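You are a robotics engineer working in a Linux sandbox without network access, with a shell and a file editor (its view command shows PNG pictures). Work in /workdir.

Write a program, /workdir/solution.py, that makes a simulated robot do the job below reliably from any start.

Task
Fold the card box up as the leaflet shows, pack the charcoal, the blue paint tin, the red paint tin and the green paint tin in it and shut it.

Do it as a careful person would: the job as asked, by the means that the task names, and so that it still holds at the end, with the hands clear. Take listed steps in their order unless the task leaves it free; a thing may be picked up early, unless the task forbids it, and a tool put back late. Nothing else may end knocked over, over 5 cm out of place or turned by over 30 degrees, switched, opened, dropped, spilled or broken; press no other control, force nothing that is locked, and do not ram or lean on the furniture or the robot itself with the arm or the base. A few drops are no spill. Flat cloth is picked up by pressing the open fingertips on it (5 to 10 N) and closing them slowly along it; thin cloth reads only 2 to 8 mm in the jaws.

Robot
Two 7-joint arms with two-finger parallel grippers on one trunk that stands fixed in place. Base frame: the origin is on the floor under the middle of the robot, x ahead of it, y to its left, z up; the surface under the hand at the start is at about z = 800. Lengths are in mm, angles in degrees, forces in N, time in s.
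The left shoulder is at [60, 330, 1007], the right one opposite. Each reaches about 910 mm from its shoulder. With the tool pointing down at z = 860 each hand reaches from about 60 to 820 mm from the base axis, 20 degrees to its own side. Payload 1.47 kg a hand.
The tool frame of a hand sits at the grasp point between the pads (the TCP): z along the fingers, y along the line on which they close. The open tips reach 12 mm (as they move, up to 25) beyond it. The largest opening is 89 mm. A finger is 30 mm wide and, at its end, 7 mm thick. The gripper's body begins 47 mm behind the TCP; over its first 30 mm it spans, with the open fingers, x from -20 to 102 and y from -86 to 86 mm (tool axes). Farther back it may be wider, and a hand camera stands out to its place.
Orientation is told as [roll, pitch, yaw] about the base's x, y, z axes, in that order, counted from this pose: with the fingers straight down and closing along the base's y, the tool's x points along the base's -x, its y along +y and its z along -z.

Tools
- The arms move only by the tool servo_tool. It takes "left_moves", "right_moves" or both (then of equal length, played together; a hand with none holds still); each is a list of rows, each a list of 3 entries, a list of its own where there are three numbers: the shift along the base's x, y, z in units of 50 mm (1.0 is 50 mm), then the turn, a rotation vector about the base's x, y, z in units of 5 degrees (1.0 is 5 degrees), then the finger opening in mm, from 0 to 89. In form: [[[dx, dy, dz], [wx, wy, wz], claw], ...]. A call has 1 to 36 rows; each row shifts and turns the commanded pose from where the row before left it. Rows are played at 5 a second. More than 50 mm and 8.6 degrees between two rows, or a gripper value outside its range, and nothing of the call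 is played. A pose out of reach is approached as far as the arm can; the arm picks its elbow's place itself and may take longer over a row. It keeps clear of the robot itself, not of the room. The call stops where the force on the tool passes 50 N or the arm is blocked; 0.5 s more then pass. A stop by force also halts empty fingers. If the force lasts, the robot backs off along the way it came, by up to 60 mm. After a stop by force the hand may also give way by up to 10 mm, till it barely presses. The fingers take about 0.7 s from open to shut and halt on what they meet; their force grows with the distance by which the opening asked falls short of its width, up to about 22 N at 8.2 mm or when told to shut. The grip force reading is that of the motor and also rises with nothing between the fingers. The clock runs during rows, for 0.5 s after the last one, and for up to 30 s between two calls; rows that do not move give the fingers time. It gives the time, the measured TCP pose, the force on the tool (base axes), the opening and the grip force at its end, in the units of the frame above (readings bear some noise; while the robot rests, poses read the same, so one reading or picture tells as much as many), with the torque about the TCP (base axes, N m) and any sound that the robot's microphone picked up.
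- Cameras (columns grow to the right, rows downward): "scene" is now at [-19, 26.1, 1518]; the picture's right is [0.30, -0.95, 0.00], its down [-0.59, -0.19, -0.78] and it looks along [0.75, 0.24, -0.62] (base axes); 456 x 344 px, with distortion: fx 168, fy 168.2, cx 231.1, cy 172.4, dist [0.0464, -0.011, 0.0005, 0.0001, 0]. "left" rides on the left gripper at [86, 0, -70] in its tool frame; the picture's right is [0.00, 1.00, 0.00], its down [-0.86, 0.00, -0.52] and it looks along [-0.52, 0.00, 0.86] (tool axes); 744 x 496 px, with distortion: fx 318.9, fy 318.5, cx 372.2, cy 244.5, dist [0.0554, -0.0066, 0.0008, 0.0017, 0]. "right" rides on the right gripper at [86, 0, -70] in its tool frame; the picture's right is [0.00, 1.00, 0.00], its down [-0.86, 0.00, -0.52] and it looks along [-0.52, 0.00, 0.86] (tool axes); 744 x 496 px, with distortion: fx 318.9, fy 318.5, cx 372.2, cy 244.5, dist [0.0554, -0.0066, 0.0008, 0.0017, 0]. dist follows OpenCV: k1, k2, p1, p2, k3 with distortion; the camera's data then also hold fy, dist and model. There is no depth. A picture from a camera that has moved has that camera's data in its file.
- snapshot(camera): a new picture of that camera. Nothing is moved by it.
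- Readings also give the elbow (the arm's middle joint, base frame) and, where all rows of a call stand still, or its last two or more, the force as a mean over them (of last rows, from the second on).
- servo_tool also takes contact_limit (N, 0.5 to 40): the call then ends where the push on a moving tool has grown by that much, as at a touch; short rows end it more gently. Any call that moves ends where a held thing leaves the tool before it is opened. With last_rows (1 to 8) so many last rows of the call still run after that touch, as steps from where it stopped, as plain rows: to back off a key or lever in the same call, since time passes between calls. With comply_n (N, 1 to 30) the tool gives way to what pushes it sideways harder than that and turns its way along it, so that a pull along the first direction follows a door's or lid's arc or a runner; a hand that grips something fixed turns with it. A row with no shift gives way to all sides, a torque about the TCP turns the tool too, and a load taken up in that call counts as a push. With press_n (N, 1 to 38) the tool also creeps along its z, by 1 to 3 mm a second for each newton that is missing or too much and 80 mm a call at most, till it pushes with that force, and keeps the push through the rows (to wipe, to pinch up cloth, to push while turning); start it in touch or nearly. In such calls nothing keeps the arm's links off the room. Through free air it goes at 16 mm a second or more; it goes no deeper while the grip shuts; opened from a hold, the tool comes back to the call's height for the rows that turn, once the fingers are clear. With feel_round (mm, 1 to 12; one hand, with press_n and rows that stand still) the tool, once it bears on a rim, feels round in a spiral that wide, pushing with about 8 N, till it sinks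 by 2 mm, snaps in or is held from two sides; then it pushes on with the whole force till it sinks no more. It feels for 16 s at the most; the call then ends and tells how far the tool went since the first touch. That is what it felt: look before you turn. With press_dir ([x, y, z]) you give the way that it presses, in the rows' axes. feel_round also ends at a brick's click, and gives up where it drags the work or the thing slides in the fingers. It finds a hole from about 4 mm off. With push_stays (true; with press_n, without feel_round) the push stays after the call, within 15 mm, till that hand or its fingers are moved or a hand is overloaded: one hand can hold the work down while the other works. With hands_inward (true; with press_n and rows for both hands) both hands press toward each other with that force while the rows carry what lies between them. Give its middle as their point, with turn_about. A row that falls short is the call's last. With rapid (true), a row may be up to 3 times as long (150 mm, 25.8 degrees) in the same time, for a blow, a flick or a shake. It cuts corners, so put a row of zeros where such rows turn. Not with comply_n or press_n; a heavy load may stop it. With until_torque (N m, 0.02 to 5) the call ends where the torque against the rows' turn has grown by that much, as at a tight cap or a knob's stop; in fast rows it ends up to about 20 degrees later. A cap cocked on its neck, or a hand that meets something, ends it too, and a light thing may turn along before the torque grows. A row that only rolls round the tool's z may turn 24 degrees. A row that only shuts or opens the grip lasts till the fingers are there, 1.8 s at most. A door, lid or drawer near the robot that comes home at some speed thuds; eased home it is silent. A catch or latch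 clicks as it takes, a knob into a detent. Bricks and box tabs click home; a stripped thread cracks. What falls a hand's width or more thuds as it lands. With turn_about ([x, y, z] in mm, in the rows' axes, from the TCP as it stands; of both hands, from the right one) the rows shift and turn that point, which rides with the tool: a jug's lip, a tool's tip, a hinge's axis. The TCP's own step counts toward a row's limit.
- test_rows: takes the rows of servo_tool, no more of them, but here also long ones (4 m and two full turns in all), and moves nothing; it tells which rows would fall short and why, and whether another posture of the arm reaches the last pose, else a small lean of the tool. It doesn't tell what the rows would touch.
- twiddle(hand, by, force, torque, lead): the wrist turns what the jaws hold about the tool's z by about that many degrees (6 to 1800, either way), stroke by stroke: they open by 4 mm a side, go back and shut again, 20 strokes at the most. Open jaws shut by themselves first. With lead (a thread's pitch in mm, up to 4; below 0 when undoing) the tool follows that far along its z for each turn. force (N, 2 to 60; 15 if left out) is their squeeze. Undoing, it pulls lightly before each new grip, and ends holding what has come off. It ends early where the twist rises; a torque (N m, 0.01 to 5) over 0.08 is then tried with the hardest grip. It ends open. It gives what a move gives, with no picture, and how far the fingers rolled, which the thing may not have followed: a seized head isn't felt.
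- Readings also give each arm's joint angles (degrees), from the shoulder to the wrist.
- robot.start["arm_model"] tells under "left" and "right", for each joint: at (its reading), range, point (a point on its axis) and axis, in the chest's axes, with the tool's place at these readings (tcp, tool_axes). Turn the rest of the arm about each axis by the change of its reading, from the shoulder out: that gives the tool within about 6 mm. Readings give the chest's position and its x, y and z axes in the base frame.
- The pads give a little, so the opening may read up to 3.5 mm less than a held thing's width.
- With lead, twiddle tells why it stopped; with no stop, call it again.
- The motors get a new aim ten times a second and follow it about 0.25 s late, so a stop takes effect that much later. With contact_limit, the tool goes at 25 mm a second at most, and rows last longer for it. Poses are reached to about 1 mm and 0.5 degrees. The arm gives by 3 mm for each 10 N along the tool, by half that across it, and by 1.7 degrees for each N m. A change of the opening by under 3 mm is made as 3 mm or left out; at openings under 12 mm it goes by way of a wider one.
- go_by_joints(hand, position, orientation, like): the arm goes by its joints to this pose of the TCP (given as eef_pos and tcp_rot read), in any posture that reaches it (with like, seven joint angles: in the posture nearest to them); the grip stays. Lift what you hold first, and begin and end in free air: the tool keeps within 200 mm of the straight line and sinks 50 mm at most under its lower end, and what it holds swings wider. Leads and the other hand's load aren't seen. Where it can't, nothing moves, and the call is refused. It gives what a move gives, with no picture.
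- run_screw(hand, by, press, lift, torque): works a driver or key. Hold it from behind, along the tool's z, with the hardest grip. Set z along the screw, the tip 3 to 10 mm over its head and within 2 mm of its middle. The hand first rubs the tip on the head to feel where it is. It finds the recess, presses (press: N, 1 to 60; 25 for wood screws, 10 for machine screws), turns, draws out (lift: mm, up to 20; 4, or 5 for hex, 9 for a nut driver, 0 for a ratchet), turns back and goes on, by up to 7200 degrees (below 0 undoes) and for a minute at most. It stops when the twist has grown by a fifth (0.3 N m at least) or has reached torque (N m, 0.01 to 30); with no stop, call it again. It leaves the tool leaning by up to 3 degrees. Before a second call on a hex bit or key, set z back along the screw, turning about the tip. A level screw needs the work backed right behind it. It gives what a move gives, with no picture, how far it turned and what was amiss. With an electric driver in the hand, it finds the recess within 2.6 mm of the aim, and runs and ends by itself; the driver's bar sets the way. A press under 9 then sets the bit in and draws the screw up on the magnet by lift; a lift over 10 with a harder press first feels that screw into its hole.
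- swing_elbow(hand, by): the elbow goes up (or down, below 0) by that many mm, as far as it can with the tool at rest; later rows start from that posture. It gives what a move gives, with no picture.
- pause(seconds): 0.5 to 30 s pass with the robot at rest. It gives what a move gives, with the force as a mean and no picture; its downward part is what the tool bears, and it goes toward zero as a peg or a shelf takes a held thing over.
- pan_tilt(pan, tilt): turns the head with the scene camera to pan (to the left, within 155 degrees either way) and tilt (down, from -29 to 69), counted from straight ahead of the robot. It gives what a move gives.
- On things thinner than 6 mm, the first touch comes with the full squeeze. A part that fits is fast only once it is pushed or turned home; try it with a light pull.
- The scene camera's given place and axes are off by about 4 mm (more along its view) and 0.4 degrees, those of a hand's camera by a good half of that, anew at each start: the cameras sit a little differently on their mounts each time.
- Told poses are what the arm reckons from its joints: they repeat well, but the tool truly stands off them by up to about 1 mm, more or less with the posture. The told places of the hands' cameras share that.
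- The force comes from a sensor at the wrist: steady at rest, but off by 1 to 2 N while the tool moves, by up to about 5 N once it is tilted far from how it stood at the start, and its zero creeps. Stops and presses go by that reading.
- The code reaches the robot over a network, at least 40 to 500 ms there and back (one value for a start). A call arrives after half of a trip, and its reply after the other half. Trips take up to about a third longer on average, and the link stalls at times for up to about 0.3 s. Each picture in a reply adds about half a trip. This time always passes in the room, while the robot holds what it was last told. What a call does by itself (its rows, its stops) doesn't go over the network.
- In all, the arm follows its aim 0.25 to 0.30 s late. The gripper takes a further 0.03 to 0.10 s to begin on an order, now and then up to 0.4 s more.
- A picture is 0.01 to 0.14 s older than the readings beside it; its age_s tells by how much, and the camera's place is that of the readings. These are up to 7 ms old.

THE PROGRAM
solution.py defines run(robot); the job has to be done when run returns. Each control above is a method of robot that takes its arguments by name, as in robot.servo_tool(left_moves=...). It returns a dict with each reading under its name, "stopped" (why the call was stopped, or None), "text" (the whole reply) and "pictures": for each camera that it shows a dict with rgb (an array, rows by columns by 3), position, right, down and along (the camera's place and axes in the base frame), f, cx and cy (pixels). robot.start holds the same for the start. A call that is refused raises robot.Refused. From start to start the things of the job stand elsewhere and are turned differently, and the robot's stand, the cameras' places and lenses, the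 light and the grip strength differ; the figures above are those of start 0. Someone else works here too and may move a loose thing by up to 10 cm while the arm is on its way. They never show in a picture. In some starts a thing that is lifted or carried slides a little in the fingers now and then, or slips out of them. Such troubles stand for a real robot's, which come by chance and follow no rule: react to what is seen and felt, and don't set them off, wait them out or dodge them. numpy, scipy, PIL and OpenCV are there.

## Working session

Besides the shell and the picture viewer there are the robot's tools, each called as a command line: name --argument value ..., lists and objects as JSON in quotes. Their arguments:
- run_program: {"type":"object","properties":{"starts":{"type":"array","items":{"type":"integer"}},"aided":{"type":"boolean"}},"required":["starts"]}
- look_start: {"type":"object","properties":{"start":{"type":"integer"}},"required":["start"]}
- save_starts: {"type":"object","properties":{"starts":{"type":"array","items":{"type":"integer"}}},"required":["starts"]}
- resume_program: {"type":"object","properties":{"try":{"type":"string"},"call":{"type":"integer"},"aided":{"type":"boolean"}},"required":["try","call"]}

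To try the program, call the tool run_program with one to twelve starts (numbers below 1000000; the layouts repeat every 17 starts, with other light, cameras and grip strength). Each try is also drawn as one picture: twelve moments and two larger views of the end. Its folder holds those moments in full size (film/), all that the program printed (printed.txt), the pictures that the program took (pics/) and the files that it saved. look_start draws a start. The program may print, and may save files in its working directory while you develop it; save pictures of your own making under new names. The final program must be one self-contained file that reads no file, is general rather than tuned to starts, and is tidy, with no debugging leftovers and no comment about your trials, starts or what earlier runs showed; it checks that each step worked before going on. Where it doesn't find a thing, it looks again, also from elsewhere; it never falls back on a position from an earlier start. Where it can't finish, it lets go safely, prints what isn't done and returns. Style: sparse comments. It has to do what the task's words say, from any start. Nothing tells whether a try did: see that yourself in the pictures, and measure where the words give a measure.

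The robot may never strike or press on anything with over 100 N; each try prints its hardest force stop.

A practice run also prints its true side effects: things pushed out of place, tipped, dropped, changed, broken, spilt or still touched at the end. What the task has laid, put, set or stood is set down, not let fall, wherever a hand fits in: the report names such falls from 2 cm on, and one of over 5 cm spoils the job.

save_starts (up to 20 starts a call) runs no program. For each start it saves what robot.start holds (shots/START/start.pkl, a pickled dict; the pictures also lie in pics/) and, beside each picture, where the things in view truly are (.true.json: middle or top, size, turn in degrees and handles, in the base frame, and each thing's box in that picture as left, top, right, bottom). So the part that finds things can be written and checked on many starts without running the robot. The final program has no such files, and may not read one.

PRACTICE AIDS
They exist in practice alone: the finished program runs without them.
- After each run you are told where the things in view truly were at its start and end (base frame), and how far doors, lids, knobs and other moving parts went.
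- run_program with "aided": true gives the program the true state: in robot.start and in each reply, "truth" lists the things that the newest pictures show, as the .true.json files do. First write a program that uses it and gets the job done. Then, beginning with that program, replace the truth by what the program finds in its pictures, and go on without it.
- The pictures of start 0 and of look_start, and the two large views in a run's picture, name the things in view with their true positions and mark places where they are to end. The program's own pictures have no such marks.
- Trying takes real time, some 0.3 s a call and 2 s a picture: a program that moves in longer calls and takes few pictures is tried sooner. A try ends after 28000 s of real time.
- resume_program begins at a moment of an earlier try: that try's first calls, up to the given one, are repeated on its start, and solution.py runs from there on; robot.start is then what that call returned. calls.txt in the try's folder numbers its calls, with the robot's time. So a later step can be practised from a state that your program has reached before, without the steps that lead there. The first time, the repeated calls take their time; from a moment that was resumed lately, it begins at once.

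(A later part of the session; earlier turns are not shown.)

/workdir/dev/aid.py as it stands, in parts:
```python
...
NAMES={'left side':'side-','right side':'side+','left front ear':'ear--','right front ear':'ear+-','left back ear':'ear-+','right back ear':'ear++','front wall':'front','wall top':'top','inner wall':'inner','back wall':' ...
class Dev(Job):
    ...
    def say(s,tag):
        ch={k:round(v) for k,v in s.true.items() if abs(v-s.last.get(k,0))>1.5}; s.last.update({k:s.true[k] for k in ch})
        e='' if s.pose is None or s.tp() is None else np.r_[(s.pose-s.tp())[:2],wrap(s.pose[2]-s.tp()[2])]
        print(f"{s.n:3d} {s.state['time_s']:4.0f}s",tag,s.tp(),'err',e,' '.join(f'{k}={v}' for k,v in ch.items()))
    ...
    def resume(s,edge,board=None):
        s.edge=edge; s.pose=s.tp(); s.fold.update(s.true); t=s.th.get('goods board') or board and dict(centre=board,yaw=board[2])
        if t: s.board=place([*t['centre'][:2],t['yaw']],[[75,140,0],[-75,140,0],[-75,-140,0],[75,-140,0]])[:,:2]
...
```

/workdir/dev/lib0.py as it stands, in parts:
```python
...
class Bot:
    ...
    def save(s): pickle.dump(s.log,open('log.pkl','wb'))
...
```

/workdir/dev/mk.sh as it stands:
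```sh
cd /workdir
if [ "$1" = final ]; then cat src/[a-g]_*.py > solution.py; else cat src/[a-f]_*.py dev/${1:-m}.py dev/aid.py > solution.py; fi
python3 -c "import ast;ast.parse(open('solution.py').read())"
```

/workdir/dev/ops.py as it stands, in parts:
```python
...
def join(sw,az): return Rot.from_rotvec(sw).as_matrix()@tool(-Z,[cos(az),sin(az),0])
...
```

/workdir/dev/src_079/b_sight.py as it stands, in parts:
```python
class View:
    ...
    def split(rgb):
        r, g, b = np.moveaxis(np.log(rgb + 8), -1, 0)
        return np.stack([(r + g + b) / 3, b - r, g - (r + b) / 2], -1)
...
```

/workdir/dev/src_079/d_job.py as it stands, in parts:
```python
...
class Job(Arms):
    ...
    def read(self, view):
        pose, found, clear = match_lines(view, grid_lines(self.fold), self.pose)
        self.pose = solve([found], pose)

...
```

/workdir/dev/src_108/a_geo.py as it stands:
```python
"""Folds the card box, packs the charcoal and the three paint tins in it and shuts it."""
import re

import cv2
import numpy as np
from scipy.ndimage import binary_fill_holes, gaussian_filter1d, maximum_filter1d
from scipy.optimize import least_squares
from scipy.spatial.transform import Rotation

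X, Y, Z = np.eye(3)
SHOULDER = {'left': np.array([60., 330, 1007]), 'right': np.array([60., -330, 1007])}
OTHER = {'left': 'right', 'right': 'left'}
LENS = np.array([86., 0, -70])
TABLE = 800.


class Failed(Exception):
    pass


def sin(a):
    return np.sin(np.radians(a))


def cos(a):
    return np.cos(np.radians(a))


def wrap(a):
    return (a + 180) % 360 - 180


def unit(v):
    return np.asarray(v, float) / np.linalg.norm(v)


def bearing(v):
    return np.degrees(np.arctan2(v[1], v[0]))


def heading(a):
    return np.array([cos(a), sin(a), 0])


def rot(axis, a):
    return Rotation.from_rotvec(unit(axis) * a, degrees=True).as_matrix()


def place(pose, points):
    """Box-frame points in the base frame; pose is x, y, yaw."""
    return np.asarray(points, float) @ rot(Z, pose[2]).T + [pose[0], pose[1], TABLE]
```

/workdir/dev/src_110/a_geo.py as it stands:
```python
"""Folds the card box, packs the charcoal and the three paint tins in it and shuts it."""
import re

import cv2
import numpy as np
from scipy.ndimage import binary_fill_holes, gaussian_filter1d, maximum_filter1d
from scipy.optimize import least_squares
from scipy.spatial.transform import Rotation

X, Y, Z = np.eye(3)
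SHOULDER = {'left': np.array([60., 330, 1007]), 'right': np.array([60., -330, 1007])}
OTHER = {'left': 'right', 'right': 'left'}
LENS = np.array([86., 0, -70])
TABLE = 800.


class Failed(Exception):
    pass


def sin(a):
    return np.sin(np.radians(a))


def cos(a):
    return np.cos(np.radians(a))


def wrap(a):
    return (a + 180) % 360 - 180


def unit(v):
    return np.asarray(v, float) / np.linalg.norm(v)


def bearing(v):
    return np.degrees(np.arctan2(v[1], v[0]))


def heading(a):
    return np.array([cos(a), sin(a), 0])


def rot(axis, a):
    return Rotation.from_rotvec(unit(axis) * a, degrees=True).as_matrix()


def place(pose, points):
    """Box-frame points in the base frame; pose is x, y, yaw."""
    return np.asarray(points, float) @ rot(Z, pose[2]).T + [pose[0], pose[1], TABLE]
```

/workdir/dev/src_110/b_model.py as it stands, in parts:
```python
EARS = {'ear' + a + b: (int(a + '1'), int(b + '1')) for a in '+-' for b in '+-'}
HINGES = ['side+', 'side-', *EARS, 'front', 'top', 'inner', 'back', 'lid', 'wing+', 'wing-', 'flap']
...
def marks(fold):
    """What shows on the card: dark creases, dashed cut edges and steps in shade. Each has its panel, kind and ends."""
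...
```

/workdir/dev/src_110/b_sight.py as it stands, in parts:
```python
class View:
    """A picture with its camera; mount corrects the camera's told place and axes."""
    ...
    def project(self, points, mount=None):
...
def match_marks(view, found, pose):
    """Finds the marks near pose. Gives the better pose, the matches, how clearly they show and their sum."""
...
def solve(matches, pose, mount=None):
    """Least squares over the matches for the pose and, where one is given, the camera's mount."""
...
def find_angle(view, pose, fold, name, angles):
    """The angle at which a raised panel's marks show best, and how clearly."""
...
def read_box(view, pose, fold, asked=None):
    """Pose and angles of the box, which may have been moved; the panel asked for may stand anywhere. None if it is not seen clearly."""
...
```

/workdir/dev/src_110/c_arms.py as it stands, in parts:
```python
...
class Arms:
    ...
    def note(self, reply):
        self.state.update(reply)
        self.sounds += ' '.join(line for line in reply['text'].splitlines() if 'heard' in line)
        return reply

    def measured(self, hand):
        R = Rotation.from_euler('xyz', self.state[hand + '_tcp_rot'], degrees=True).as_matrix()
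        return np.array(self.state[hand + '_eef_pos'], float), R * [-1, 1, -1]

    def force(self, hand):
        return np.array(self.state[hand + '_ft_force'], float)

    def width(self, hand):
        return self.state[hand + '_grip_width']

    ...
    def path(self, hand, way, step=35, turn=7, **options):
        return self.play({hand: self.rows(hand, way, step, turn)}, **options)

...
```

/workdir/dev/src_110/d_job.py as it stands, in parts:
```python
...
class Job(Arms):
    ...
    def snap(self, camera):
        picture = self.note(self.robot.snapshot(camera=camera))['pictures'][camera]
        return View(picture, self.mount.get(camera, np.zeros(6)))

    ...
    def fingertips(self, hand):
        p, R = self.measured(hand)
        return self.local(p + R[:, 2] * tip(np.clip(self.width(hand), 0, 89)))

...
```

View /workdir/dev/s.png

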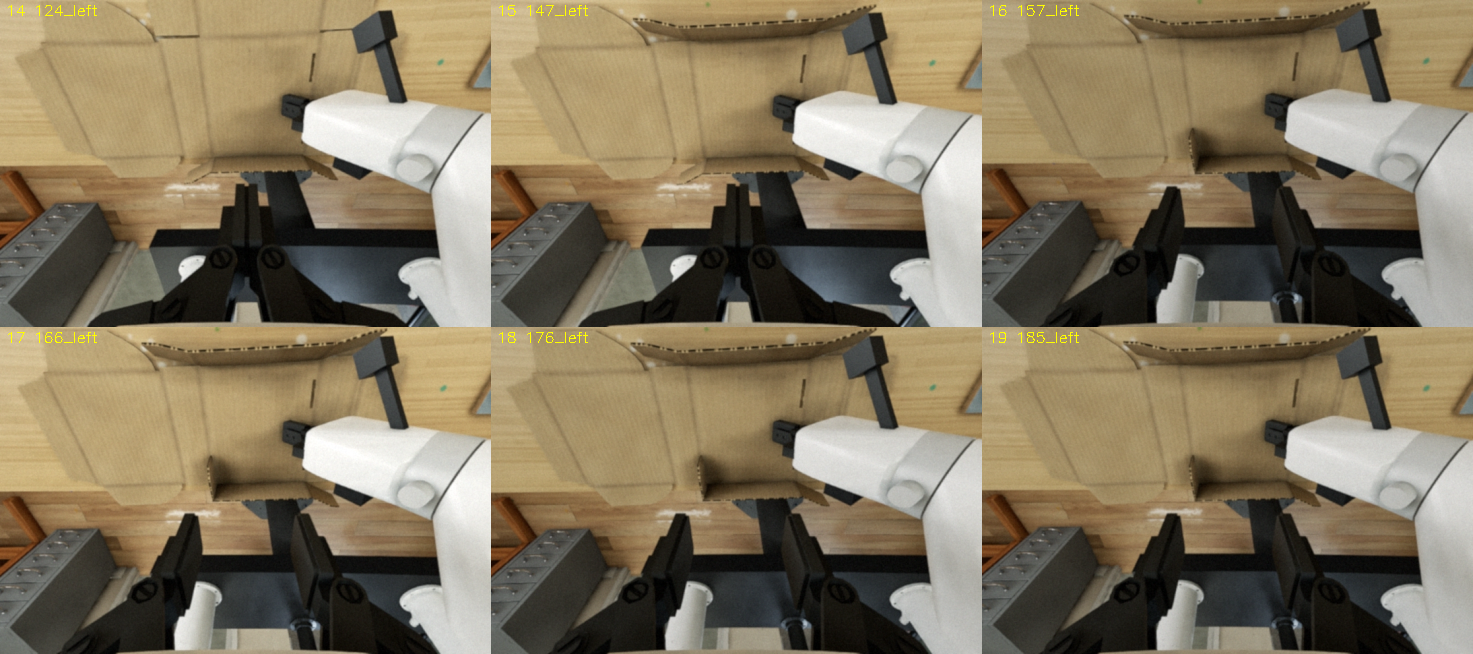

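```bash
cd /workdir && sed -n 1,175p src/b_sight.py; cat runs/110_start214/pics/157_left.json
```

```text
class View:
    """A picture with its camera; mount corrects the camera's told place and axes."""

    def __init__(self, picture, mount=np.zeros(6)):
        self.data, self.mount = picture, mount
        self.rgb = np.asarray(picture['rgb'], np.float32)
        self.axes = np.array([picture['right'], picture['down'], picture['along']])
        self.eye = np.array(picture['position'], float)
        self.grey = np.log(self.rgb.mean(2) + 12)
        soft = cv2.GaussianBlur(self.rgb, (0, 0), 1.2)
        brown = (soft[..., 0] - soft[..., 2] > 0.09 * soft[..., 0] + 4).astype(np.uint8)
        brown = cv2.morphologyEx(brown, cv2.MORPH_CLOSE, np.ones((7, 7), np.uint8))
        self.brown = cv2.erode(brown, np.ones((9, 9), np.uint8)).astype(np.float32)
        soft = cv2.GaussianBlur(self.grey, (0, 0), 0.8)
        u, v = cv2.Sobel(soft, -1, 1, 0) / 8, cv2.Sobel(soft, -1, 0, 1) / 8
        a, b, c = (cv2.GaussianBlur(k, (0, 0), 2) for k in (u * u, v * v, u * v))
        self.dashes = np.sqrt(np.maximum((a + b) / 2 - np.hypot((a - b) / 2, c), 0))
        self.near_brown = cv2.dilate(self.brown, np.ones((17, 17), np.uint8))

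    def project(self, points, mount=None):
        mount, c = self.mount if mount is None else mount, self.data
        d = ((points - self.eye) @ self.axes.T - mount[:3]) @ Rotation.from_rotvec(mount[3:], degrees=True).as_matrix()
        x, y = np.moveaxis(d[..., :2] / np.maximum(d[..., 2:], 1), -1, 0)
        k1, k2, p1, p2, k3 = c['dist']
        r = np.minimum(x * x + y * y, 3)
        u = x * k + 2 * p1 * x * y + p2 * (r + 2 * x * x)
        v = y * k + 2 * p2 * x * y + p1 * (r + 2 * y * y)
        return np.stack([u * c['f'] + c['cx'], v * c['fy'] + c['cy']], -1)

    def on_plane(self, pixels, z):
        """Where the pixels' rays meet a level plane."""
        c = self.data
        lens = np.array([[c['f'], 0, c['cx']], [0, c['fy'], c['cy']], [0, 0, 1]])
        flat = cv2.undistortPoints(pixels.astype(float)[:, None], lens, np.array(c['dist'], float))[:, 0]
        rays = np.c_[flat, np.ones(len(flat))] @ self.axes
        return self.eye + rays * (z - self.eye[2]) / np.minimum(rays[:, 2:], -1e-3)

    def plane(self, xs, ys, z):
        """Pixels of a level grid; rows run along x, columns along y."""
        return self.project(np.stack(np.broadcast_arrays(xs[:, None], ys[None], float(z)), -1))


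def sample(image, pixels):
    flat = pixels.reshape(-1, *pixels.shape[-2:]).astype(np.float32)
    return cv2.remap(image, flat, None, cv2.INTER_LINEAR).reshape(pixels.shape[:-1] + image.shape[2:])


def find_table_edge(view):
    """x of the bench's front edge: the strongest straight step from dark to bright."""
    xs, ys = np.arange(180., 680, 2), np.arange(-200., 700, 6)
    grey = sample(view.grey, view.plane(xs, ys, TABLE))
    grey[grey < 3.6] = np.nan
    step = grey[4:] - grey[:-4]
    seen = np.isfinite(step)
    score = np.clip(np.nan_to_num(step), -0.4, 0.4).sum(1) / np.maximum(seen.sum(1), 40)
    score = gaussian_filter1d(score, 1)
    return xs[score.argmax() + 2] if score.max() > 0.15 else None


def search_box(view, found, centre, span, yaws):
    """The pose, anywhere within span of centre, at which the level creases and cut edges fit the picture best."""
    half, m = int((span + 340) / 2), int(span / 2)
    axis, layers = np.arange(-half, half + 1) * 2., {}
    for _, kind, ends in found:
        run = np.abs(ends[1] - ends[0])
        if kind != STEP and run.max() > 8 * np.median(run):
            layers.setdefault((kind, 3 + 7 * round((ends[:, 2].mean() - 3) / 7)), []).append((run.argmax(), ends))
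    planes = {}
    for kind, z in layers:
        pixels = view.plane(centre[0] + axis, centre[1] + axis, TABLE + z)
        planes[kind, z] = np.dstack([sample(image, pixels) for image in
                                     ((-view.dashes, view.near_brown) if kind == CUT else (view.grey, view.brown))])
    best = (-1, None)
    for yaw in yaws:
        total, turn = 0, cv2.getRotationMatrix2D((half, half), -float(yaw), 1)
        for layer, lines in layers.items():
            grey, brown = cv2.split(cv2.warpAffine(planes[layer], turn, (len(axis), len(axis))))
            for k in {k for k, _ in lines}:
                g, b = (grey, brown) if k == 0 else (grey.T.copy(), brown.T)
                g = cv2.GaussianBlur(g, (0, 0), sigmaX=1, sigmaY=4)
                dark = np.minimum(np.roll(g, 3, 1), np.roll(g, -3, 1)) - g
                sums = np.cumsum(np.tanh(np.maximum(dark, 0) / 0.03) * b, 0)
                for ends in (ends for along, ends in lines if along == k):
                    a, c = np.sort(np.round(ends[:, k] / 2).astype(int)) + half - m
                    j = int(round(ends[:, 1 - k].mean() / 2)) + half - m
                    part = (sums[c:c + 2 * m + 1] - sums[a:a + 2 * m + 1])[:, j:j + 2 * m + 1]
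                    total = total + (part.T if k else part)
        i, j = np.unravel_index(total.argmax(), total.shape)
        if total[i, j] > best[0]:
            best = total[i, j], np.r_[centre[:2] + rot(Z, yaw)[:2, :2] @ [2. * (i - m), 2. * (j - m)], yaw]
    return best[1]


def pieces(found, length=30):
    ends, kinds = [], []
    for _, kind, (a, b) in found:
        n = max(1, round(np.linalg.norm(b - a) / length))
        ends += [[a + (b - a) * k / n, a + (b - a) * (k + 1) / n] for k in range(n)]
        kinds += [kind] * n
    return np.array(ends), np.array(kinds)


OFFSETS = np.arange(-32, 32.1, 0.5)


def responses(view, ends, kinds):
    """How strongly each piece's kind of mark shows at OFFSETS (mm) across it, whether card is seen there, and pixels per mm across."""
    a, b = np.moveaxis(view.project(ends), 1, 0)
    normal = (b - a)[:, ::-1] * [1, -1] / (np.linalg.norm(b - a, axis=1, keepdims=True) + 1e-6)
    normal *= view.data['f'] / np.maximum((ends.mean(1) - view.eye) @ view.axes[2], 30)[:, None]
    along = a[:, None] + (b - a)[:, None] * np.linspace(0.03, 0.97, 16)[:, None]
    pixels = along[:, :, None] + normal[:, None, None] * OFFSETS[:, None]
    grey, dashes = sample(view.grey, pixels).mean(1), np.sqrt(sample(view.dashes, pixels)).mean(1) ** 2
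    soft = gaussian_filter1d(grey, 2.2)
    left, right = np.roll(soft, 8, 1) - soft, np.roll(soft, -8, 1) - soft
    slope = np.abs(gaussian_filter1d(grey, 1.6, order=1))
    strength = np.choose(kinds[:, None], [np.minimum((left + right) / 2, 2 * np.minimum(left, right)) / 0.035,
                                          (dashes - np.maximum(np.roll(dashes, 12, 1), np.roll(dashes, -12, 1))) / 0.025,
                                          (slope - gaussian_filter1d(slope, 8)) / 0.012])
    seen = np.where(kinds[:, None] == CREASE, sample(view.brown, pixels).min(1), sample(view.near_brown, pixels).min(1))
    return np.maximum(strength, 0) * seen, seen > 0.5, normal


def match_marks(view, found, pose):
    """Finds the marks near pose. Gives the better pose, the matches, how clearly they show and their sum."""
    ends, kinds = pieces(found)
    middle, rows = ends.mean(1), np.arange(len(ends))
    strength, seen, normal = responses(view, place(pose, ends), kinds)
    trust = np.where(kinds == STEP, 0.6, 1)
    vote = np.tanh(strength) * trust[:, None]
    pixel, across = view.project(place(pose, middle)), normal / (normal ** 2).sum(1, keepdims=True)
    slope = np.array([((view.project(place(pose + d, middle)) - pixel) * across).sum(1) for d in np.eye(3)])
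    tries = np.mgrid[-12:13, -12:13, -4:4.1:0.5].reshape(3, -1).T
    index = np.clip(np.round((tries @ slope - OFFSETS[0]) * 2).astype(int), 12, len(OFFSETS) - 13)
    best = (maximum_filter1d(vote, 3)[rows, index].sum(1) - np.linalg.norm(tries * [1, 1, 2], axis=1) * 0.06).argmax()
    window = index[best][:, None] + np.arange(-5, 6)
    peak = strength[rows[:, None], window]
    weight = np.maximum(peak - 0.6 * peak.max(1, keepdims=True), 0) + 1e-9
    offset = (weight * OFFSETS[window]).sum(1) / weight.sum(1)
    votes = vote[rows[:, None], window[:, 3:-3]].max(1)
    is_x = np.abs(ends[:, 1] - ends[:, 0]).argmax(1) == 1
    clear = min(votes[k].sum() / ((trust * seen[rows, index[best]])[k].sum() + 1.5) for k in (is_x, ~is_x))
    return pose + tries[best], (view, middle, pixel + normal * offset[:, None], across, np.tanh(peak.max(1)) * trust), clear, votes.sum()


def solve(matches, pose, mount=None):
    """Least squares over the matches for the pose and, where one is given, the camera's mount."""
    def misses(p):
        own = None if mount is None else p[3:]
        out = [((v.project(place(p, m), own) - px) * n).sum(1) * w for v, m, px, n, w in matches]
        return np.concatenate(out + [(p[:3] - pose) * 0.02] + ([] if mount is None else [p[3:] / [4, 4, 5, .5, .5, .5]]))
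    return least_squares(misses, np.r_[pose, [] if mount is None else mount], loss='soft_l1', f_scale=0.5).x


def carried_by(hinge):
    return ('lid', 'flap', 'wing+', 'wing-') if hinge == 'back' else (hinge,)


def find_angle(view, pose, fold, name, angles):
    """The angle at which a raised panel's marks show best, and how clearly."""
    scores = []
    for a in angles:
        ends, kinds = pieces([mark for mark in marks({**fold, name: a}) if mark[0] in carried_by(name)])
        strength, seen, _ = responses(view, place(pose, ends), kinds)
        k = len(OFFSETS) // 2
        scores.append([np.tanh(strength[:, k] / w).sum() / max(seen[:, k].sum(), 0.6 * len(ends)) for w in (1, 4)])
    clear, sharp = gaussian_filter1d(np.array(scores), 0.7, axis=0).T
    return angles[sharp.argmax()], clear[sharp.argmax()]


def read_box(view, pose, fold, asked=None):
    """Pose and angles of the box, which may have been moved; the panel asked for may stand anywhere. None if it is not seen clearly."""
    fold, known = dict(fold), [mark for mark in marks(fold) if mark[0] not in carried_by(asked)]
    near = match_marks(view, known, pose)
{"position": [674.3, 190.7, 1128.1], "right": [-0.0022, -1.0, -0.0025], "down": [-0.8566, 0.0006, 0.516], "along": [-0.516, 0.0033, -0.8566], "f": 318.9, "cx": 372.2, "cy": 244.5, "fy": 318.5, "dist": [0.0554, -0.0066, 0.0008, 0.0017, 0], "model": "radial", "age_s": 0.045}
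```

```bash
cd /workdir && sed -n 175,205p src/b_sight.py; cat dev/v6.py; cat dev/data.py; cat > dev/v9.py <<'E'
import json,sys,numpy as np
from PIL import Image
exec(open('src/a_geo.py').read()+open('src/b_model.py').read()+open('src/b_sight.py').read())
np.set_printoptions(precision=2,suppress=True,linewidth=200)
def load(f):
    d=json.load(open(f+'.json')); d['rgb']=np.array(Image.open(f+'.png').convert('RGB')); return View(d)
fold=dict.fromkeys(HINGES,0.); fold.update({'side-':88,'side+':74,'ear-+':88})
for n in (157,166,176,185):
    v=load(f'runs/110_start214/pics/{n}_left')
    p,f,c=read_box(v,np.array([576.,167,2]),fold,'ear-+'); print(p,c,{k:round(x) for k,x in f.items() if x})
    for a in range(40,125,6): print(a,np.round(find_angle(v,p,{**fold,'side-':f['side-']},'ear-+',np.array([a]))[1],2),end=' | ')
    print()
im=np.array(Image.open(f'runs/110_start214/pics/185_left.png').convert('RGB')); k=5
big=cv2.resize(im[150:300,260:410],None,fx=k,fy=k,interpolation=cv2.INTER_CUBIC)
for name,kind,ends in marks({**fold,'side-':87}):
    a,b=((v.project(place(p,ends))-[260,150]+0.5)*k).astype(int); cv2.line(big,tuple(map(int,a)),tuple(map(int,b)),(0,255,0),1)
Image.fromarray(big).save('/tmp/a.png')
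E
python3 dev/v9.py
```

```text
    near = match_marks(view, known, pose)
    far = match_marks(view, known, search_box(view, known, pose, 130, pose[2] + np.arange(-36, 37, 2)))
    pose = (far if far[3] > 1.12 * near[3] else near)[0]
    loose = [name for name in ('side-', 'side+', *EARS) if fold[name] > 50] if fold['front'] < 70 else ['back'] * (fold['flap'] > 20 > fold['lid'])
    for name in loose:
        low, high = (max(-1, fold[name] - 8), fold[name] + 8) if name == 'back' else (max(52, fold[name] - 16), fold[name] + 16)
        angle, clear = find_angle(view, pose, fold, name, np.arange(low, high, 1.))
        fold[name] = angle if clear > 0.55 else fold[name]
    if asked:
        angle, clear = find_angle(view, pose, fold, asked, np.arange(*{'back': (0, 50), 'flap': (22, 88)}.get(asked, (52, 112)), 1.))
        fold[asked] = angle if clear > (0.33 if asked == 'back' else 0.55) else 0
    pose, found, clear, _ = match_marks(view, marks(fold), pose)
    return solve([found], pose), fold, clear


def lid_is_down(view, pose):
    """A lid that is down leaves a dark gap along the front wall and hides neither side wall's top."""
    gap = [('floor', CREASE, np.array([[-75, -72.5, 51.5], [75, -72.5, 51.5]]))]
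    tops = [('floor', CUT, np.array([[x, -72, 52.5], [x, -12, 52.5]])) for x in (-91.5, 91.5)]
    ends, kinds = pieces(gap + tops)
    strength = responses(view, place(pose, ends), kinds)[0][:, np.abs(OFFSETS) <= 3].max(1)
    return np.sort(strength[kinds == CREASE])[1] > 8 and strength[kinds == CUT].min() > 0.5


def colours(view):
    """Brightness and two log colour ratios (blue to red, green to the others), relative to wood and card."""
    r, g, b = np.moveaxis(np.log(cv2.GaussianBlur(view.rgb, (0, 0), 0.7) + 8), -1, 0)
    split = np.dstack([(r + g + b) / 3, b - r, g - (r + b) / 2]).astype(np.float32)
    wood = split[:280][view.brown[:280] > 0.5]
    return split - np.median(wood[wood[:, 0] >= np.median(wood[:, 0])], 0) if len(wood) else split * 0

import sys,time; sys.path.insert(0,'dev')
from data import *
from multiprocessing import Pool
cv2.setNumThreads(1)
RUNS=sys.argv[2:] or ['059_start3','059_start6','059_start8','059_start10','079_start1','079_start7','079_start10']
big=int(sys.argv[1])
def one(run):
    rng=np.random.default_rng(1); out=[]; prev=dict.fromkeys(HINGES,0)
    for e in load(run):
        if e['cam']=='scene' or 'card box' not in e['now'] or e['pose'] is None: continue
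        v=getview(e); tf=e['tf']
        if e['i']<6 and run!='057' or e['state'][e['cam']+'_grip_width']>85: continue
        ch=[k for k in HINGES if abs(tf[k]-prev[k])>15 and tf[k]>30 and k not in('front','top','inner') and tf['lid']<45]; prev=tf; asked=max(ch,key=lambda k:abs(tf[k])) if ch else None
        fold={k:(e['fold'][k] if abs(e['fold'][k]-tf[k])<15 else tf[k]) for k in HINGES}
        if big: a=rng.uniform(0,360); d=np.r_[heading(a)[:2]*rng.uniform(20,100),rng.uniform(-25,25)]
        else: d=rng.uniform(-1,1,3)*[6,6,2.5]
        t=time.time(); pose,f,clear=read_box(v,e['tp']+d,fold,asked); t=time.time()-t
        err=pose-e['tp']; fe={k:round(f[k]-tf[k]) for k in HINGES if abs(f[k]-tf[k])>3.5 and (tf[k]>50 or k in('back',asked))}
        out.append((run,e['i'],err,clear,fe,t))
    return out
with Pool(2) as P: R=sum(P.map(one,RUNS),[])
for run,i,err,clear,fe,t in R:
    if np.any(np.abs(err)>[2.2,2.2,1.2]) or clear<0.5 or (fe and not big): print(run,i,err,round(clear,2),fe)
E=np.array([r[2] for r in R]); print(len(R),'med',np.median(E,0),'p90',np.percentile(np.abs(E),90,0),'clear',np.percentile([r[3]*100 for r in R],[1,10,50]),'t',np.mean([r[5] for r in R]))
import glob,pickle,cv2,numpy as np,sys
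G={}
exec(''.join(open(f).read() for f in sorted(glob.glob('/workdir/src/[a-d]*.py'))),G)
globals().update({k:v for k,v in G.items() if not k.startswith('__')})
np.set_printoptions(precision=1, suppress=True, linewidth=200)
def load(run):
    d=glob.glob(f'/workdir/runs/{run}*')[0]; L=pickle.load(open(d+'/log.pkl','rb')); fs=sorted(glob.glob(d+'/pics/*.png'))[-len(L):]
    for i,(e,f) in enumerate(zip(L,fs)):
        assert f.endswith(e['cam']+'.png')
        e['file']=f; e['i']=i; t=e['th'].get('card box'); e['tp']=t and np.array([*t['centre'][:2],t['yaw']],float)
        e['tf']=dict(dict.fromkeys(HINGES,0.),**e['true'])
        if e['cam']=='left' and e['tp'] is not None and 120<e['state']['right_eef_pos'][1]-e['tp'][1]<200 and e['state']['right_eef_pos'][2]<850: e['tf'].update(back=0,lid=0); e['fold'].update(back=0,lid=0)
    return L
def getview(e,mount=None):
    return View(dict(e['pic'],rgb=cv2.imread(e['file'])[...,::-1]),e['mount'] if mount is None else mount)
def draw(v,pose,lines,col,im,s=2):
    for l in lines:
        p=v.project(place(pose,l))*s+(s-1)/2; cv2.line(im,tuple(np.round(p[0]*16).astype(int)),tuple(np.round(p[1]*16).astype(int)),col,1,cv2.LINE_AA,4)
def canvas(v,s=2): return cv2.resize(v.rgb[...,::-1].astype(np.uint8),None,fx=s,fy=s,interpolation=cv2.INTER_CUBIC)
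[581.09 169.42   2.4 ] 0.7500502085734787 {'side+': 76, 'side-': 87, 'ear-+': 87}Traceback (most recent call last):
  File "/workdir/dev/v9.py", line 11, in <module>
    for a in range(40,125,6): print(a,np.round(find_angle(v,p,{**fold,'side-':f['side-']},'ear-+',np.array([a]))[1],2),end=' | ')
                                               ~~~~~~~~~~^^^^^^^^^^^^^^^^^^^^^^^^^^^^^^^^^^^^^^^^^^^^^^^^^^^^^^^
  File "<string>", line 297, in find_angle
  File "<string>", line 51, in place
ValueError: matmul: Input operand 1 has a mismatch in its core dimension 0, with gufunc signature (n?,k),(k,m?)->(n?,m?) (size 3 is different from 0)
```

View /tmp/a.png

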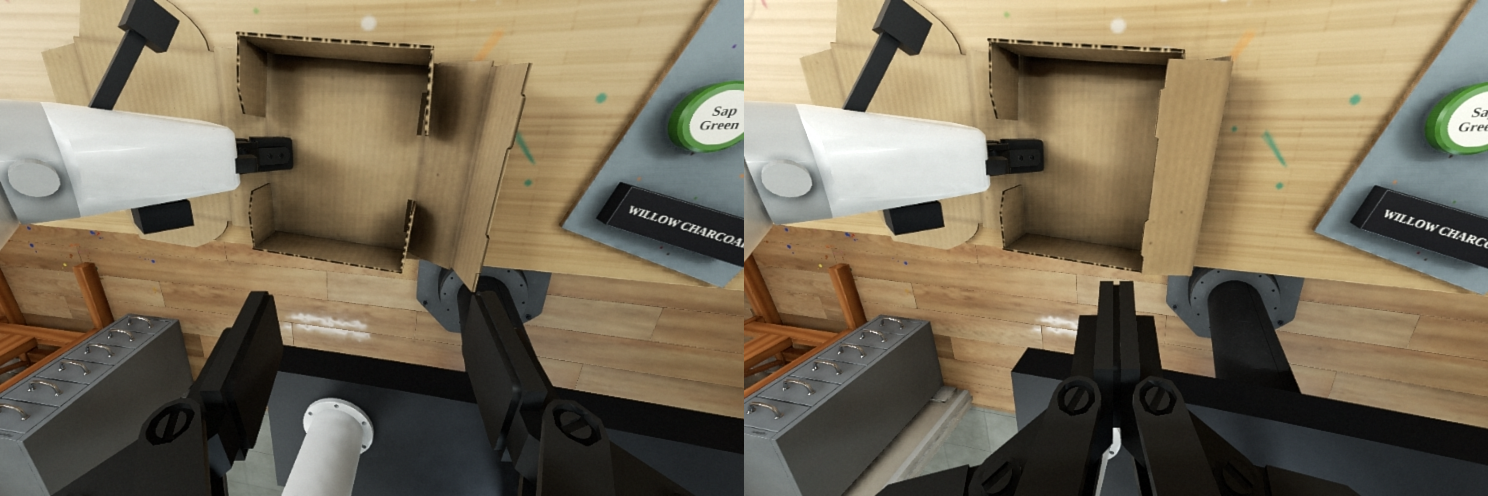

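```bash
cd /workdir && cat > dev/v9.py <<'E'
import json,sys,numpy as np
from PIL import Image
exec(open('src/a_geo.py').read()+open('src/b_model.py').read()+open('src/b_sight.py').read())
np.set_printoptions(precision=2,suppress=True,linewidth=200)
def load(f,m=np.zeros(6)):
    d=json.load(open(f+'.json')); d['rgb']=np.array(Image.open(f+'.png').convert('RGB')); return View(d,m)
fold=dict.fromkeys(HINGES,0.); fold.update({'side-':88,'side+':74,'ear-+':88})
ims=[]
for n in (157,166,176,185):
    v=load(f'runs/110_start214/pics/{n}_left')
    p,f,c=read_box(v,np.array([576.,167,2]),fold,'ear-+'); print(p,c,{k:round(x) for k,x in f.items() if x})
    for a in range(76,102,2): print(a,np.round(find_angle(v,p,{**fold,'side-':f['side-']},'ear-+',np.array([a]))[1],2),end=' | ')
    print()
    im=np.array(Image.open(f'runs/110_start214/pics/{n}_left.png').convert('RGB')); k=5
    big=cv2.resize(im[170:290,290:360],None,fx=k,fy=k,interpolation=cv2.INTER_CUBIC)
    for name,kind,ends in marks({**fold,'side-':87}):
        for q in ((v.project(place(p,ends))-[290,170]+0.5)*k).astype(int): cv2.circle(big,tuple(map(int,q)),2,(0,255,0),-1)
    ims.append(big)
Image.fromarray(np.hstack(ims)).save('/tmp/a.png')
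E
python3 dev/v9.py; ls runs/110_start214/pics/*.png | xargs -n1 basename | tr '\n' ' '
```

```text
[581.09 169.42   2.4 ] 0.7500502085734787 {'side+': 76, 'side-': 87, 'ear-+': 87}
76 0.0 | 78 0.0 | 80 0.0 | 82 0.0 | 84 0.08 | 86 0.52 | 88 0.65 | 90 0.6 | 92 0.2 | 94 0.16 | 96 0.1 | 98 0.05 | 100 0.04 | 
[581.07 169.54   2.37] 0.7949728905664059 {'side+': 76, 'side-': 87}
76 0.0 | 78 0.0 | 80 0.0 | 82 0.0 | 84 0.0 | 86 0.34 | 88 0.58 | 90 0.59 | 92 0.32 | 94 0.04 | 96 0.0 | 98 0.0 | 100 0.0 | 
[580.56 169.43   2.28] 0.7424085235890046 {'side+': 75, 'side-': 89, 'ear-+': 89}
76 0.0 | 78 0.0 | 80 0.0 | 82 0.0 | 84 0.0 | 86 0.3 | 88 0.54 | 90 0.56 | 92 0.31 | 94 0.06 | 96 0.0 | 98 0.0 | 100 0.0 | 
[580.04 169.22   2.06] 0.7681796872076183 {'side+': 74, 'side-': 88}
76 0.0 | 78 0.0 | 80 0.0 | 82 0.0 | 84 0.0 | 86 0.26 | 88 0.44 | 90 0.49 | 92 0.29 | 94 0.02 | 96 0.0 | 98 0.0 | 100 0.0 | 
000_left.png 000_right.png 000_scene.png 005_left.png 008_left.png 010_left.png 013_left.png 015_left.png 019_right.png 039_left.png 043_right.png 046_right.png 048_right.png 059_left.png 085_left.png 097_left.png 114_left.png 124_left.png 147_left.png 157_left.png 166_left.png 176_left.png 185_left.png 
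```

View /tmp/a.png

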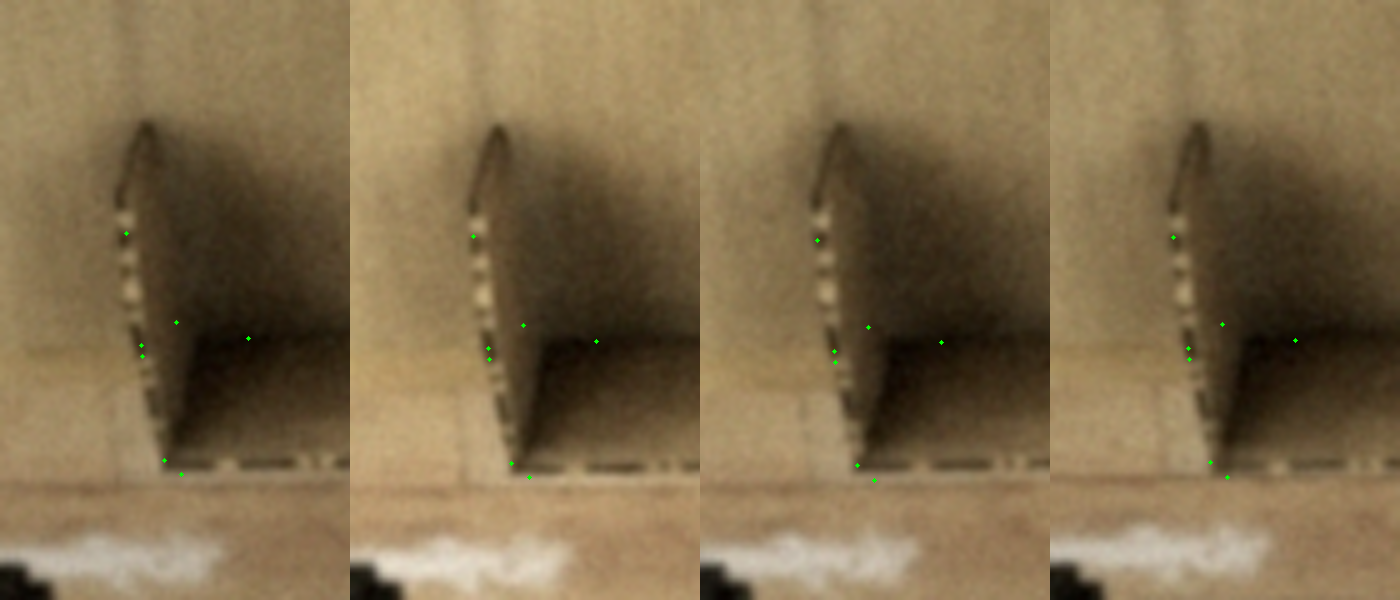

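```bash
cd /workdir && nproc && ls -d runs/*/log.pkl | sed 's#runs/##;s#/log.pkl##' | tr '\n' ' ' | tail -c 900; cat > dev/v10.py <<'E'
import sys,time; sys.path.insert(0,'dev')
from data import *
from multiprocessing import Pool
cv2.setNumThreads(1)
RUNS=sys.argv[2:]; blur=float(sys.argv[1])
NEED={'side-':68,'side+':68,'wing-':85,'wing+':85,'flap':60,**{k:76 for k in EARS}}
def one(run):
    out=[]; prev=dict.fromkeys(HINGES,0); L=load(run); last=None
    for e in L:
        if e['cam']=='scene' or 'card box' not in e['now'] or e['pose'] is None: continue
        tf=e['tf']
        ch=[k for k in NEED if tf[k]-prev[k]>35 and tf[k]>55 and tf['lid']<45]; prev=tf
        for name in ch:
            for pos,x in ((1,e),(0,last)):
                if x is None or x['cam']!=e['cam']: continue
                rgb=cv2.imread(x['file'])[...,::-1]
                if blur: rgb=cv2.GaussianBlur(rgb.astype(np.float32),(0,0),blur)+np.random.default_rng(0).normal(0,1.5,rgb.shape)
                v=View(dict(x['pic'],rgb=np.clip(rgb,0,255)),x['mount']); f={k:round(a) for k,a in x['tf'].items()}
                pose,found,clear,_=match_marks(v,marks(f),x['tp']); pose=solve([found],pose)
                a,c=find_angle(v,pose,f,name,np.arange(*{'flap':(22,88)}.get(name,(52,112)),1.))
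                out.append((name,pos,c,a,x['tf'][name],run,clear))
        last=e
    return out
with Pool(2) as P: R=sum(P.map(one,RUNS),[])
for name in NEED:
    print(name,'pos',np.round(sorted(r[2]*100 for r in R if r[0]==name and r[1]))[:6],'err',max([abs(r[3]-r[4]) for r in R if r[0]==name and r[1]],default=0).__round__(),'neg',sorted((round(r[2]*100),int(r[3])) for r in R if r[0]==name and not r[1])[-4:])
print('clear',np.percentile([r[6]*100 for r in R],[0,5,50]))
E
R="104_start102 104_start115 104_start118 104_start114 104_start109 104_start106 083_start20 083_start33 083_start31 083_start17 083_start21 083_start28 080_start2 080_start9 080_start14"; echo; python3 dev/v10.py 0 $R; python3 dev/v10.py 0.9 $R
```

```text
2
t16 051_start3 052_start13 053_start16 054_start16 055_start16 056_start16 057_start16 058_start16 059_start10 059_start3 059_start6 059_start8 060_start6 061_start6 062_start3 063_start6 064_start6 065_start6 066_start6 067_start6 068_start6 069_start6 070_start6 071_start6 072_start8 073_start6 074_start10 075_start10 076_start6 077_start3 078_start3 079_start1 079_start10 079_start7 080_start14 080_start2 080_start9 081_start9 082_start9 083_start17 083_start20 083_start21 083_start28 083_start31 083_start33 084_start17 085_start17 086_start17 087_start17 088_start17 089_start17 090_start17 092_start115 093_start115 094_start109 095_start109 096_start109 097_start109 098_start102 099_start102 100_start102 101_start102 102_start102 103_start102 104_start102 104_start106 104_start109 104_start114 104_start115 104_start118 105_start106 106_start118 107_start118 108_start118 109_start118 
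side- pos [66. 69. 77. 78. 87. 87.] err 1 neg [(36, 60), (37, 57), (37, 64), (38, 52)]
side+ pos [96. 96. 97. 98. 99. 99.] err 0 neg [(12, 87), (12, 88), (13, 87), (13, 88)]
wing- pos [61. 61. 80. 81. 89. 90.] err 1 neg [(6, 75), (6, 75), (7, 72), (7, 72)]
wing+ pos [ 96.  98.  98.  99.  99. 100.] err 2 neg [(6, 91), (6, 91), (6, 92), (6, 92)]
flap pos [] err 0 neg []
ear++ pos [93. 93. 95. 96. 98. 98.] err 2 neg [(6, 109), (6, 111), (7, 111), (8, 106)]
ear+- pos [92. 94. 96. 97. 98. 98.] err 1 neg [(16, 111), (17, 111), (17, 111), (17, 111)]
ear-+ pos [70. 73. 80. 86. 89. 93.] err 2 neg [(20, 106), (24, 108), (26, 109), (29, 109)]
ear-- pos [78. 81. 84. 86. 89. 94.] err 2 neg [(48, 102), (51, 99), (52, 98), (54, 99)]
clear [60.1 71.3 82.7]
side- pos [48. 51. 57. 58. 67. 67.] err 1 neg [(33, 52), (33, 59), (35, 55), (35, 63)]
side+ pos [89. 90. 92. 94. 95. 95.] err 0 neg [(9, 88), (9, 88), (9, 88), (10, 88)]
wing- pos [42. 43. 58. 60. 66. 71.] err 1 neg [(4, 73), (4, 75), (4, 75), (5, 74)]
wing+ pos [89. 92. 93. 95. 96. 96.] err 2 neg [(4, 93), (5, 92), (5, 92), (5, 93)]
flap pos [] err 0 neg []
ear++ pos [80. 81. 85. 86. 89. 89.] err 2 neg [(6, 108), (7, 105), (7, 111), (7, 111)]
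ear+- pos [79. 83. 86. 88. 90. 91.] err 1 neg [(11, 111), (12, 111), (13, 111), (14, 111)]
ear-+ pos [44. 49. 55. 59. 62. 63.] err 2 neg [(16, 105), (20, 109), (21, 109), (24, 110)]
ear-- pos [46. 48. 60. 61. 64. 77.] err 2 neg [(40, 102), (43, 98), (43, 99), (46, 98)]
clear [48.4 60.7 78.5]
```

```bash
cd /workdir && python3 - <<'E'
import re
for s in (219,204,215):
    L=[l.split() for l in open(f'runs/110_start{s}/calls.txt') if l[0].isdigit()]
    t=[float(l[1]) for l in L]; k=[l[3][:2] for l in L]; d=[0]+[b-a for a,b in zip(t,t[1:])]
    pa=[i for i in range(len(L)) if k[i]=='pa' and 2<d[i]<3.0]
    i0=pa[0]
    print(s,' '.join(f"{L[i][0]}:{k[i] if k[i]!='se' else ''}{d[i]:.1f}" for i in range(i0,i0+62)))
E
head -5 runs/110_start219/calls.txt; cat runs/110_start219/printed.txt | head -20; ls runs/110_start219/pics/*.png | xargs -n1 basename | tr '\n' ' '
```

```text
219 180:pa2.7 181:1.9 182:1.6 183:sn0.1 184:2.3 185:2.7 186:2.6 187:2.9 188:0.9 189:5.3 190:0.9 191:1.7 192:1.3 193:1.9 194:1.8 195:3.2 196:1.9 197:sn0.1 198:3.8 199:2.9 200:1.3 201:3.1 202:1.0 203:2.3 204:3.5 205:sn0.2 206:2.4 207:3.4 208:2.5 209:2.5 210:5.4 211:2.9 212:1.5 213:1.7 214:1.2 215:1.1 216:1.0 217:1.1 218:3.8 219:2.5 220:1.7 221:2.1 222:0.9 223:sn0.2 224:3.3 225:2.5 226:1.0 227:sn0.2 228:2.1 229:1.1 230:2.3 231:1.9 232:3.5 233:1.7 234:2.0 235:1.4 236:sn0.2 237:2.1 238:1.9 239:1.4 240:3.1 241:1.0
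204 239:pa2.7 240:1.9 241:1.4 242:sn0.2 243:3.5 244:2.7 245:2.6 246:3.4 247:0.9 248:5.6 249:2.8 250:1.5 251:1.8 252:1.1 253:1.2 254:1.2 255:1.1 256:1.2 257:3.3 258:2.3 259:1.8 260:1.2 261:1.1 262:1.2 263:1.1 264:1.2 265:3.3 266:1.8 267:1.7 268:1.2 269:1.1 270:1.2 271:1.2 272:1.1 273:1.2 274:1.6 275:1.7 276:0.9 277:3.1 278:1.8 279:2.5 280:2.5 281:2.4 282:1.3 283:1.7 284:sn0.2 285:2.5 286:2.8 287:2.5 288:2.8 289:1.0 290:2.1 291:4.7 292:2.8 293:1.6 294:1.7 295:1.2 296:1.2 297:1.1 298:1.2 299:1.1 300:3.6
215 198:pa2.7 199:1.9 200:1.5 201:sn0.2 202:2.5 203:2.7 204:2.5 205:3.1 206:0.9 207:5.4 208:2.9 209:1.5 210:1.7 211:1.2 212:1.1 213:1.1 214:1.2 215:1.1 216:3.6 217:2.0 218:1.8 219:2.3 220:sn0.2 221:2.6 222:3.3 223:1.2 224:sn0.2 225:2.3 226:1.1 227:3.0 228:1.7 229:3.9 230:1.4 231:1.9 232:1.3 233:sn0.3 234:2.7 235:2.1 236:1.5 237:3.2 238:1.1 239:2.4 240:2.0 241:sn0.2 242:3.1 243:1.2 244:3.2 245:2.0 246:1.5 247:1.4 248:1.1 249:0.9 250:6.2 251:pa3.7 252:1.5 253:3.4 254:1.9 255:2.5 256:2.1 257:3.1 258:1.0 259:2.3
1 3.7 s go_by_joints
2 7.3 s go_by_joints
3 9.1 s servo_tool
4 9.3 s snapshot
5 12.9 s servo_tool
roll the inner wall into its slots: stopped in row 1 (left hand): the force on the tool passed its limit at 50 N (the readings are from after the stop); the commanded pose is now the measured one
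The box is folded, packed and shut.
000_left.png 000_right.png 000_scene.png 005_left.png 008_left.png 010_left.png 013_left.png 015_left.png 019_right.png 040_left.png 044_right.png 046_right.png 049_right.png 060_left.png 086_left.png 098_left.png 108_left.png 132_left.png 142_left.png 152_left.png 162_left.png 172_left.png 182_right.png 192_right.png 224_right.png 239_left.png 248_right.png 267_right.png 271_right.png 281_right.png 289_left.png 311_left.png 321_left.png 331_left.png 352_left.png 374_left.png 383_left.png 387_right.png 397_right.png 412_right.png 414_right.png 416_right.png 428_right.png 430_right.png 443_right.png 445_right.png 457_right.png 459_right.png 472_right.png 500_left.png 
```

```bash
cd /workdir && sed -i "s/np.arange(\*{'flap':(22,88)}.get(name,(52,112)),1.)/np.arange(*{'flap':(58,88),'wing':(75,112),'side':(66,104)}.get(name[:4],(70,96)),1.)/; s/tf\[k\]-prev\[k\]>35/tf[k]-prev[k]>(15 if k=='flap' else 35)/" dev/v10.py; R="104_start102 104_start115 104_start118 104_start114 104_start109 104_start106 083_start20 083_start33 083_start31 083_start17 083_start21 083_start28 080_start2 080_start9 080_start14"; python3 dev/v10.py 0 $R; python3 dev/v10.py 0.9 $R
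```

```text
side- pos [66. 69. 77. 78. 87. 87.] err 1 neg [(11, 74), (22, 66), (24, 66), (36, 66)]
side+ pos [96. 96. 97. 98. 99. 99.] err 0 neg [(12, 87), (12, 88), (13, 87), (13, 88)]
wing- pos [61. 61. 80. 81. 89. 90.] err 1 neg [(5, 75), (5, 75), (6, 75), (6, 75)]
wing+ pos [ 96.  98.  98.  99.  99. 100.] err 2 neg [(6, 91), (6, 91), (6, 92), (6, 92)]
flap pos [88. 94. 94. 95. 96. 97.] err 1 neg [(26, 80), (26, 80), (26, 80), (27, 80)]
ear++ pos [93. 93. 95. 96. 98. 98.] err 2 neg [(1, 95), (2, 70), (2, 95), (3, 83)]
ear+- pos [92. 94. 96. 97. 98. 98.] err 1 neg [(4, 93), (4, 93), (6, 90), (7, 91)]
ear-+ pos [70. 73. 80. 86. 89. 93.] err 2 neg [(5, 95), (6, 95), (6, 95), (8, 95)]
ear-- pos [78. 81. 84. 86. 89. 94.] err 2 neg [(32, 92), (35, 95), (36, 92), (38, 91)]
clear [60.1 68.7 82.4]
side- pos [48. 51. 57. 58. 67. 67.] err 1 neg [(8, 76), (10, 66), (15, 66), (32, 66)]
side+ pos [89. 90. 92. 94. 95. 95.] err 0 neg [(9, 88), (9, 88), (9, 88), (10, 88)]
wing- pos [42. 43. 58. 60. 66. 71.] err 1 neg [(3, 77), (4, 75), (4, 75), (5, 75)]
wing+ pos [89. 92. 93. 95. 96. 96.] err 2 neg [(4, 93), (5, 92), (5, 92), (5, 93)]
flap pos [94. 94. 96. 96. 96. 96.] err 2 neg [(21, 80), (21, 81), (22, 79), (22, 80)]
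ear++ pos [80. 81. 85. 86. 89. 89.] err 2 neg [(1, 85), (1, 95), (1, 95), (1, 95)]
ear+- pos [79. 83. 86. 88. 90. 91.] err 1 neg [(4, 91), (4, 91), (5, 91), (6, 90)]
ear-+ pos [44. 49. 55. 59. 62. 63.] err 2 neg [(5, 95), (6, 95), (7, 95), (8, 95)]
ear-- pos [46. 48. 60. 61. 64. 77.] err 2 neg [(27, 95), (29, 92), (30, 95), (34, 91)]
clear [48.4 58.7 77.5]
```

```bash
cd /workdir && python3 - <<'E'
s=open('src/b_sight.py').read()
old="fold[asked] = angle if clear > (0.33 if asked == 'back' else 0.55) else 0"
new="fold[asked] = angle if clear > (0.33 if asked == 'back' or abs(angle - 90) < 8 else 0.55) else 0"
assert old in s
open('src/b_sight.py','w').write(s.replace(old,new))
E
cat > dev/t1.py <<'E'
TRACE=[]
def main(s):
    s.note(s.robot.snapshot(camera='scene'))
    s.resume(370,(546,-143,-4)); s.SHOW=('front','top','inner'); s.holding['left']=(0,55)
    self,hand,jaws=s,'right',s.astride
    print(s.fingertips('right'),s.force('right'),s.width('right'))
    s.pose[:2]+=(s.measured('right')[0]-jaws(-46,-84,32)[0])[:2]; s.say('x'); s.opening['right']=38; s.aim['right']=jaws(-46,-84,32)[:2] if 0 else s.aim['right']
    def st(t):
        s.snap('scene'); a={NAMES[n[9:]]:x['now'] for n,x in s.now.items() if NAMES.get(n[9:]) in s.SHOW}
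        f,tp,i=(s.true[k] for k in s.SHOW)
        tipy=-81.5-51*cos(f)-6.3*cos(f+tp)-51*cos(f+tp+i); tipz=1.5+51*sin(f)+6.3*sin(f+tp)+51*sin(f+tp+i)
        print('  ',s.n,t,len(a),f'{f:.1f} {tp:.1f} {i:.1f} tab {tipy:.1f} {tipz:.1f}',s.tp(),s.th['card box']['centre'][2],s.force('left'),s.force('right'),s.fingertips('right'),round(s.width('right'),1),s.state['right_gripper_force'])
    print(s.true)
    squeeze = ((-49, 22), (-51, 12), (-54, 6), (-58, 6), (-62, 8), (-66, 9), (-70, 11), (-73, 13), (-77, 14), (-77, 14))
    try: self.path(hand, [jaws(y, -83.5, z) for y, z in squeeze for _ in (0, 1)], step=5)
    except Blocked: pass
    st('squeezed'); s.snap('left'); s.snap('right')
E
sh dev/mk.sh t1
```

```text
(no output)
```

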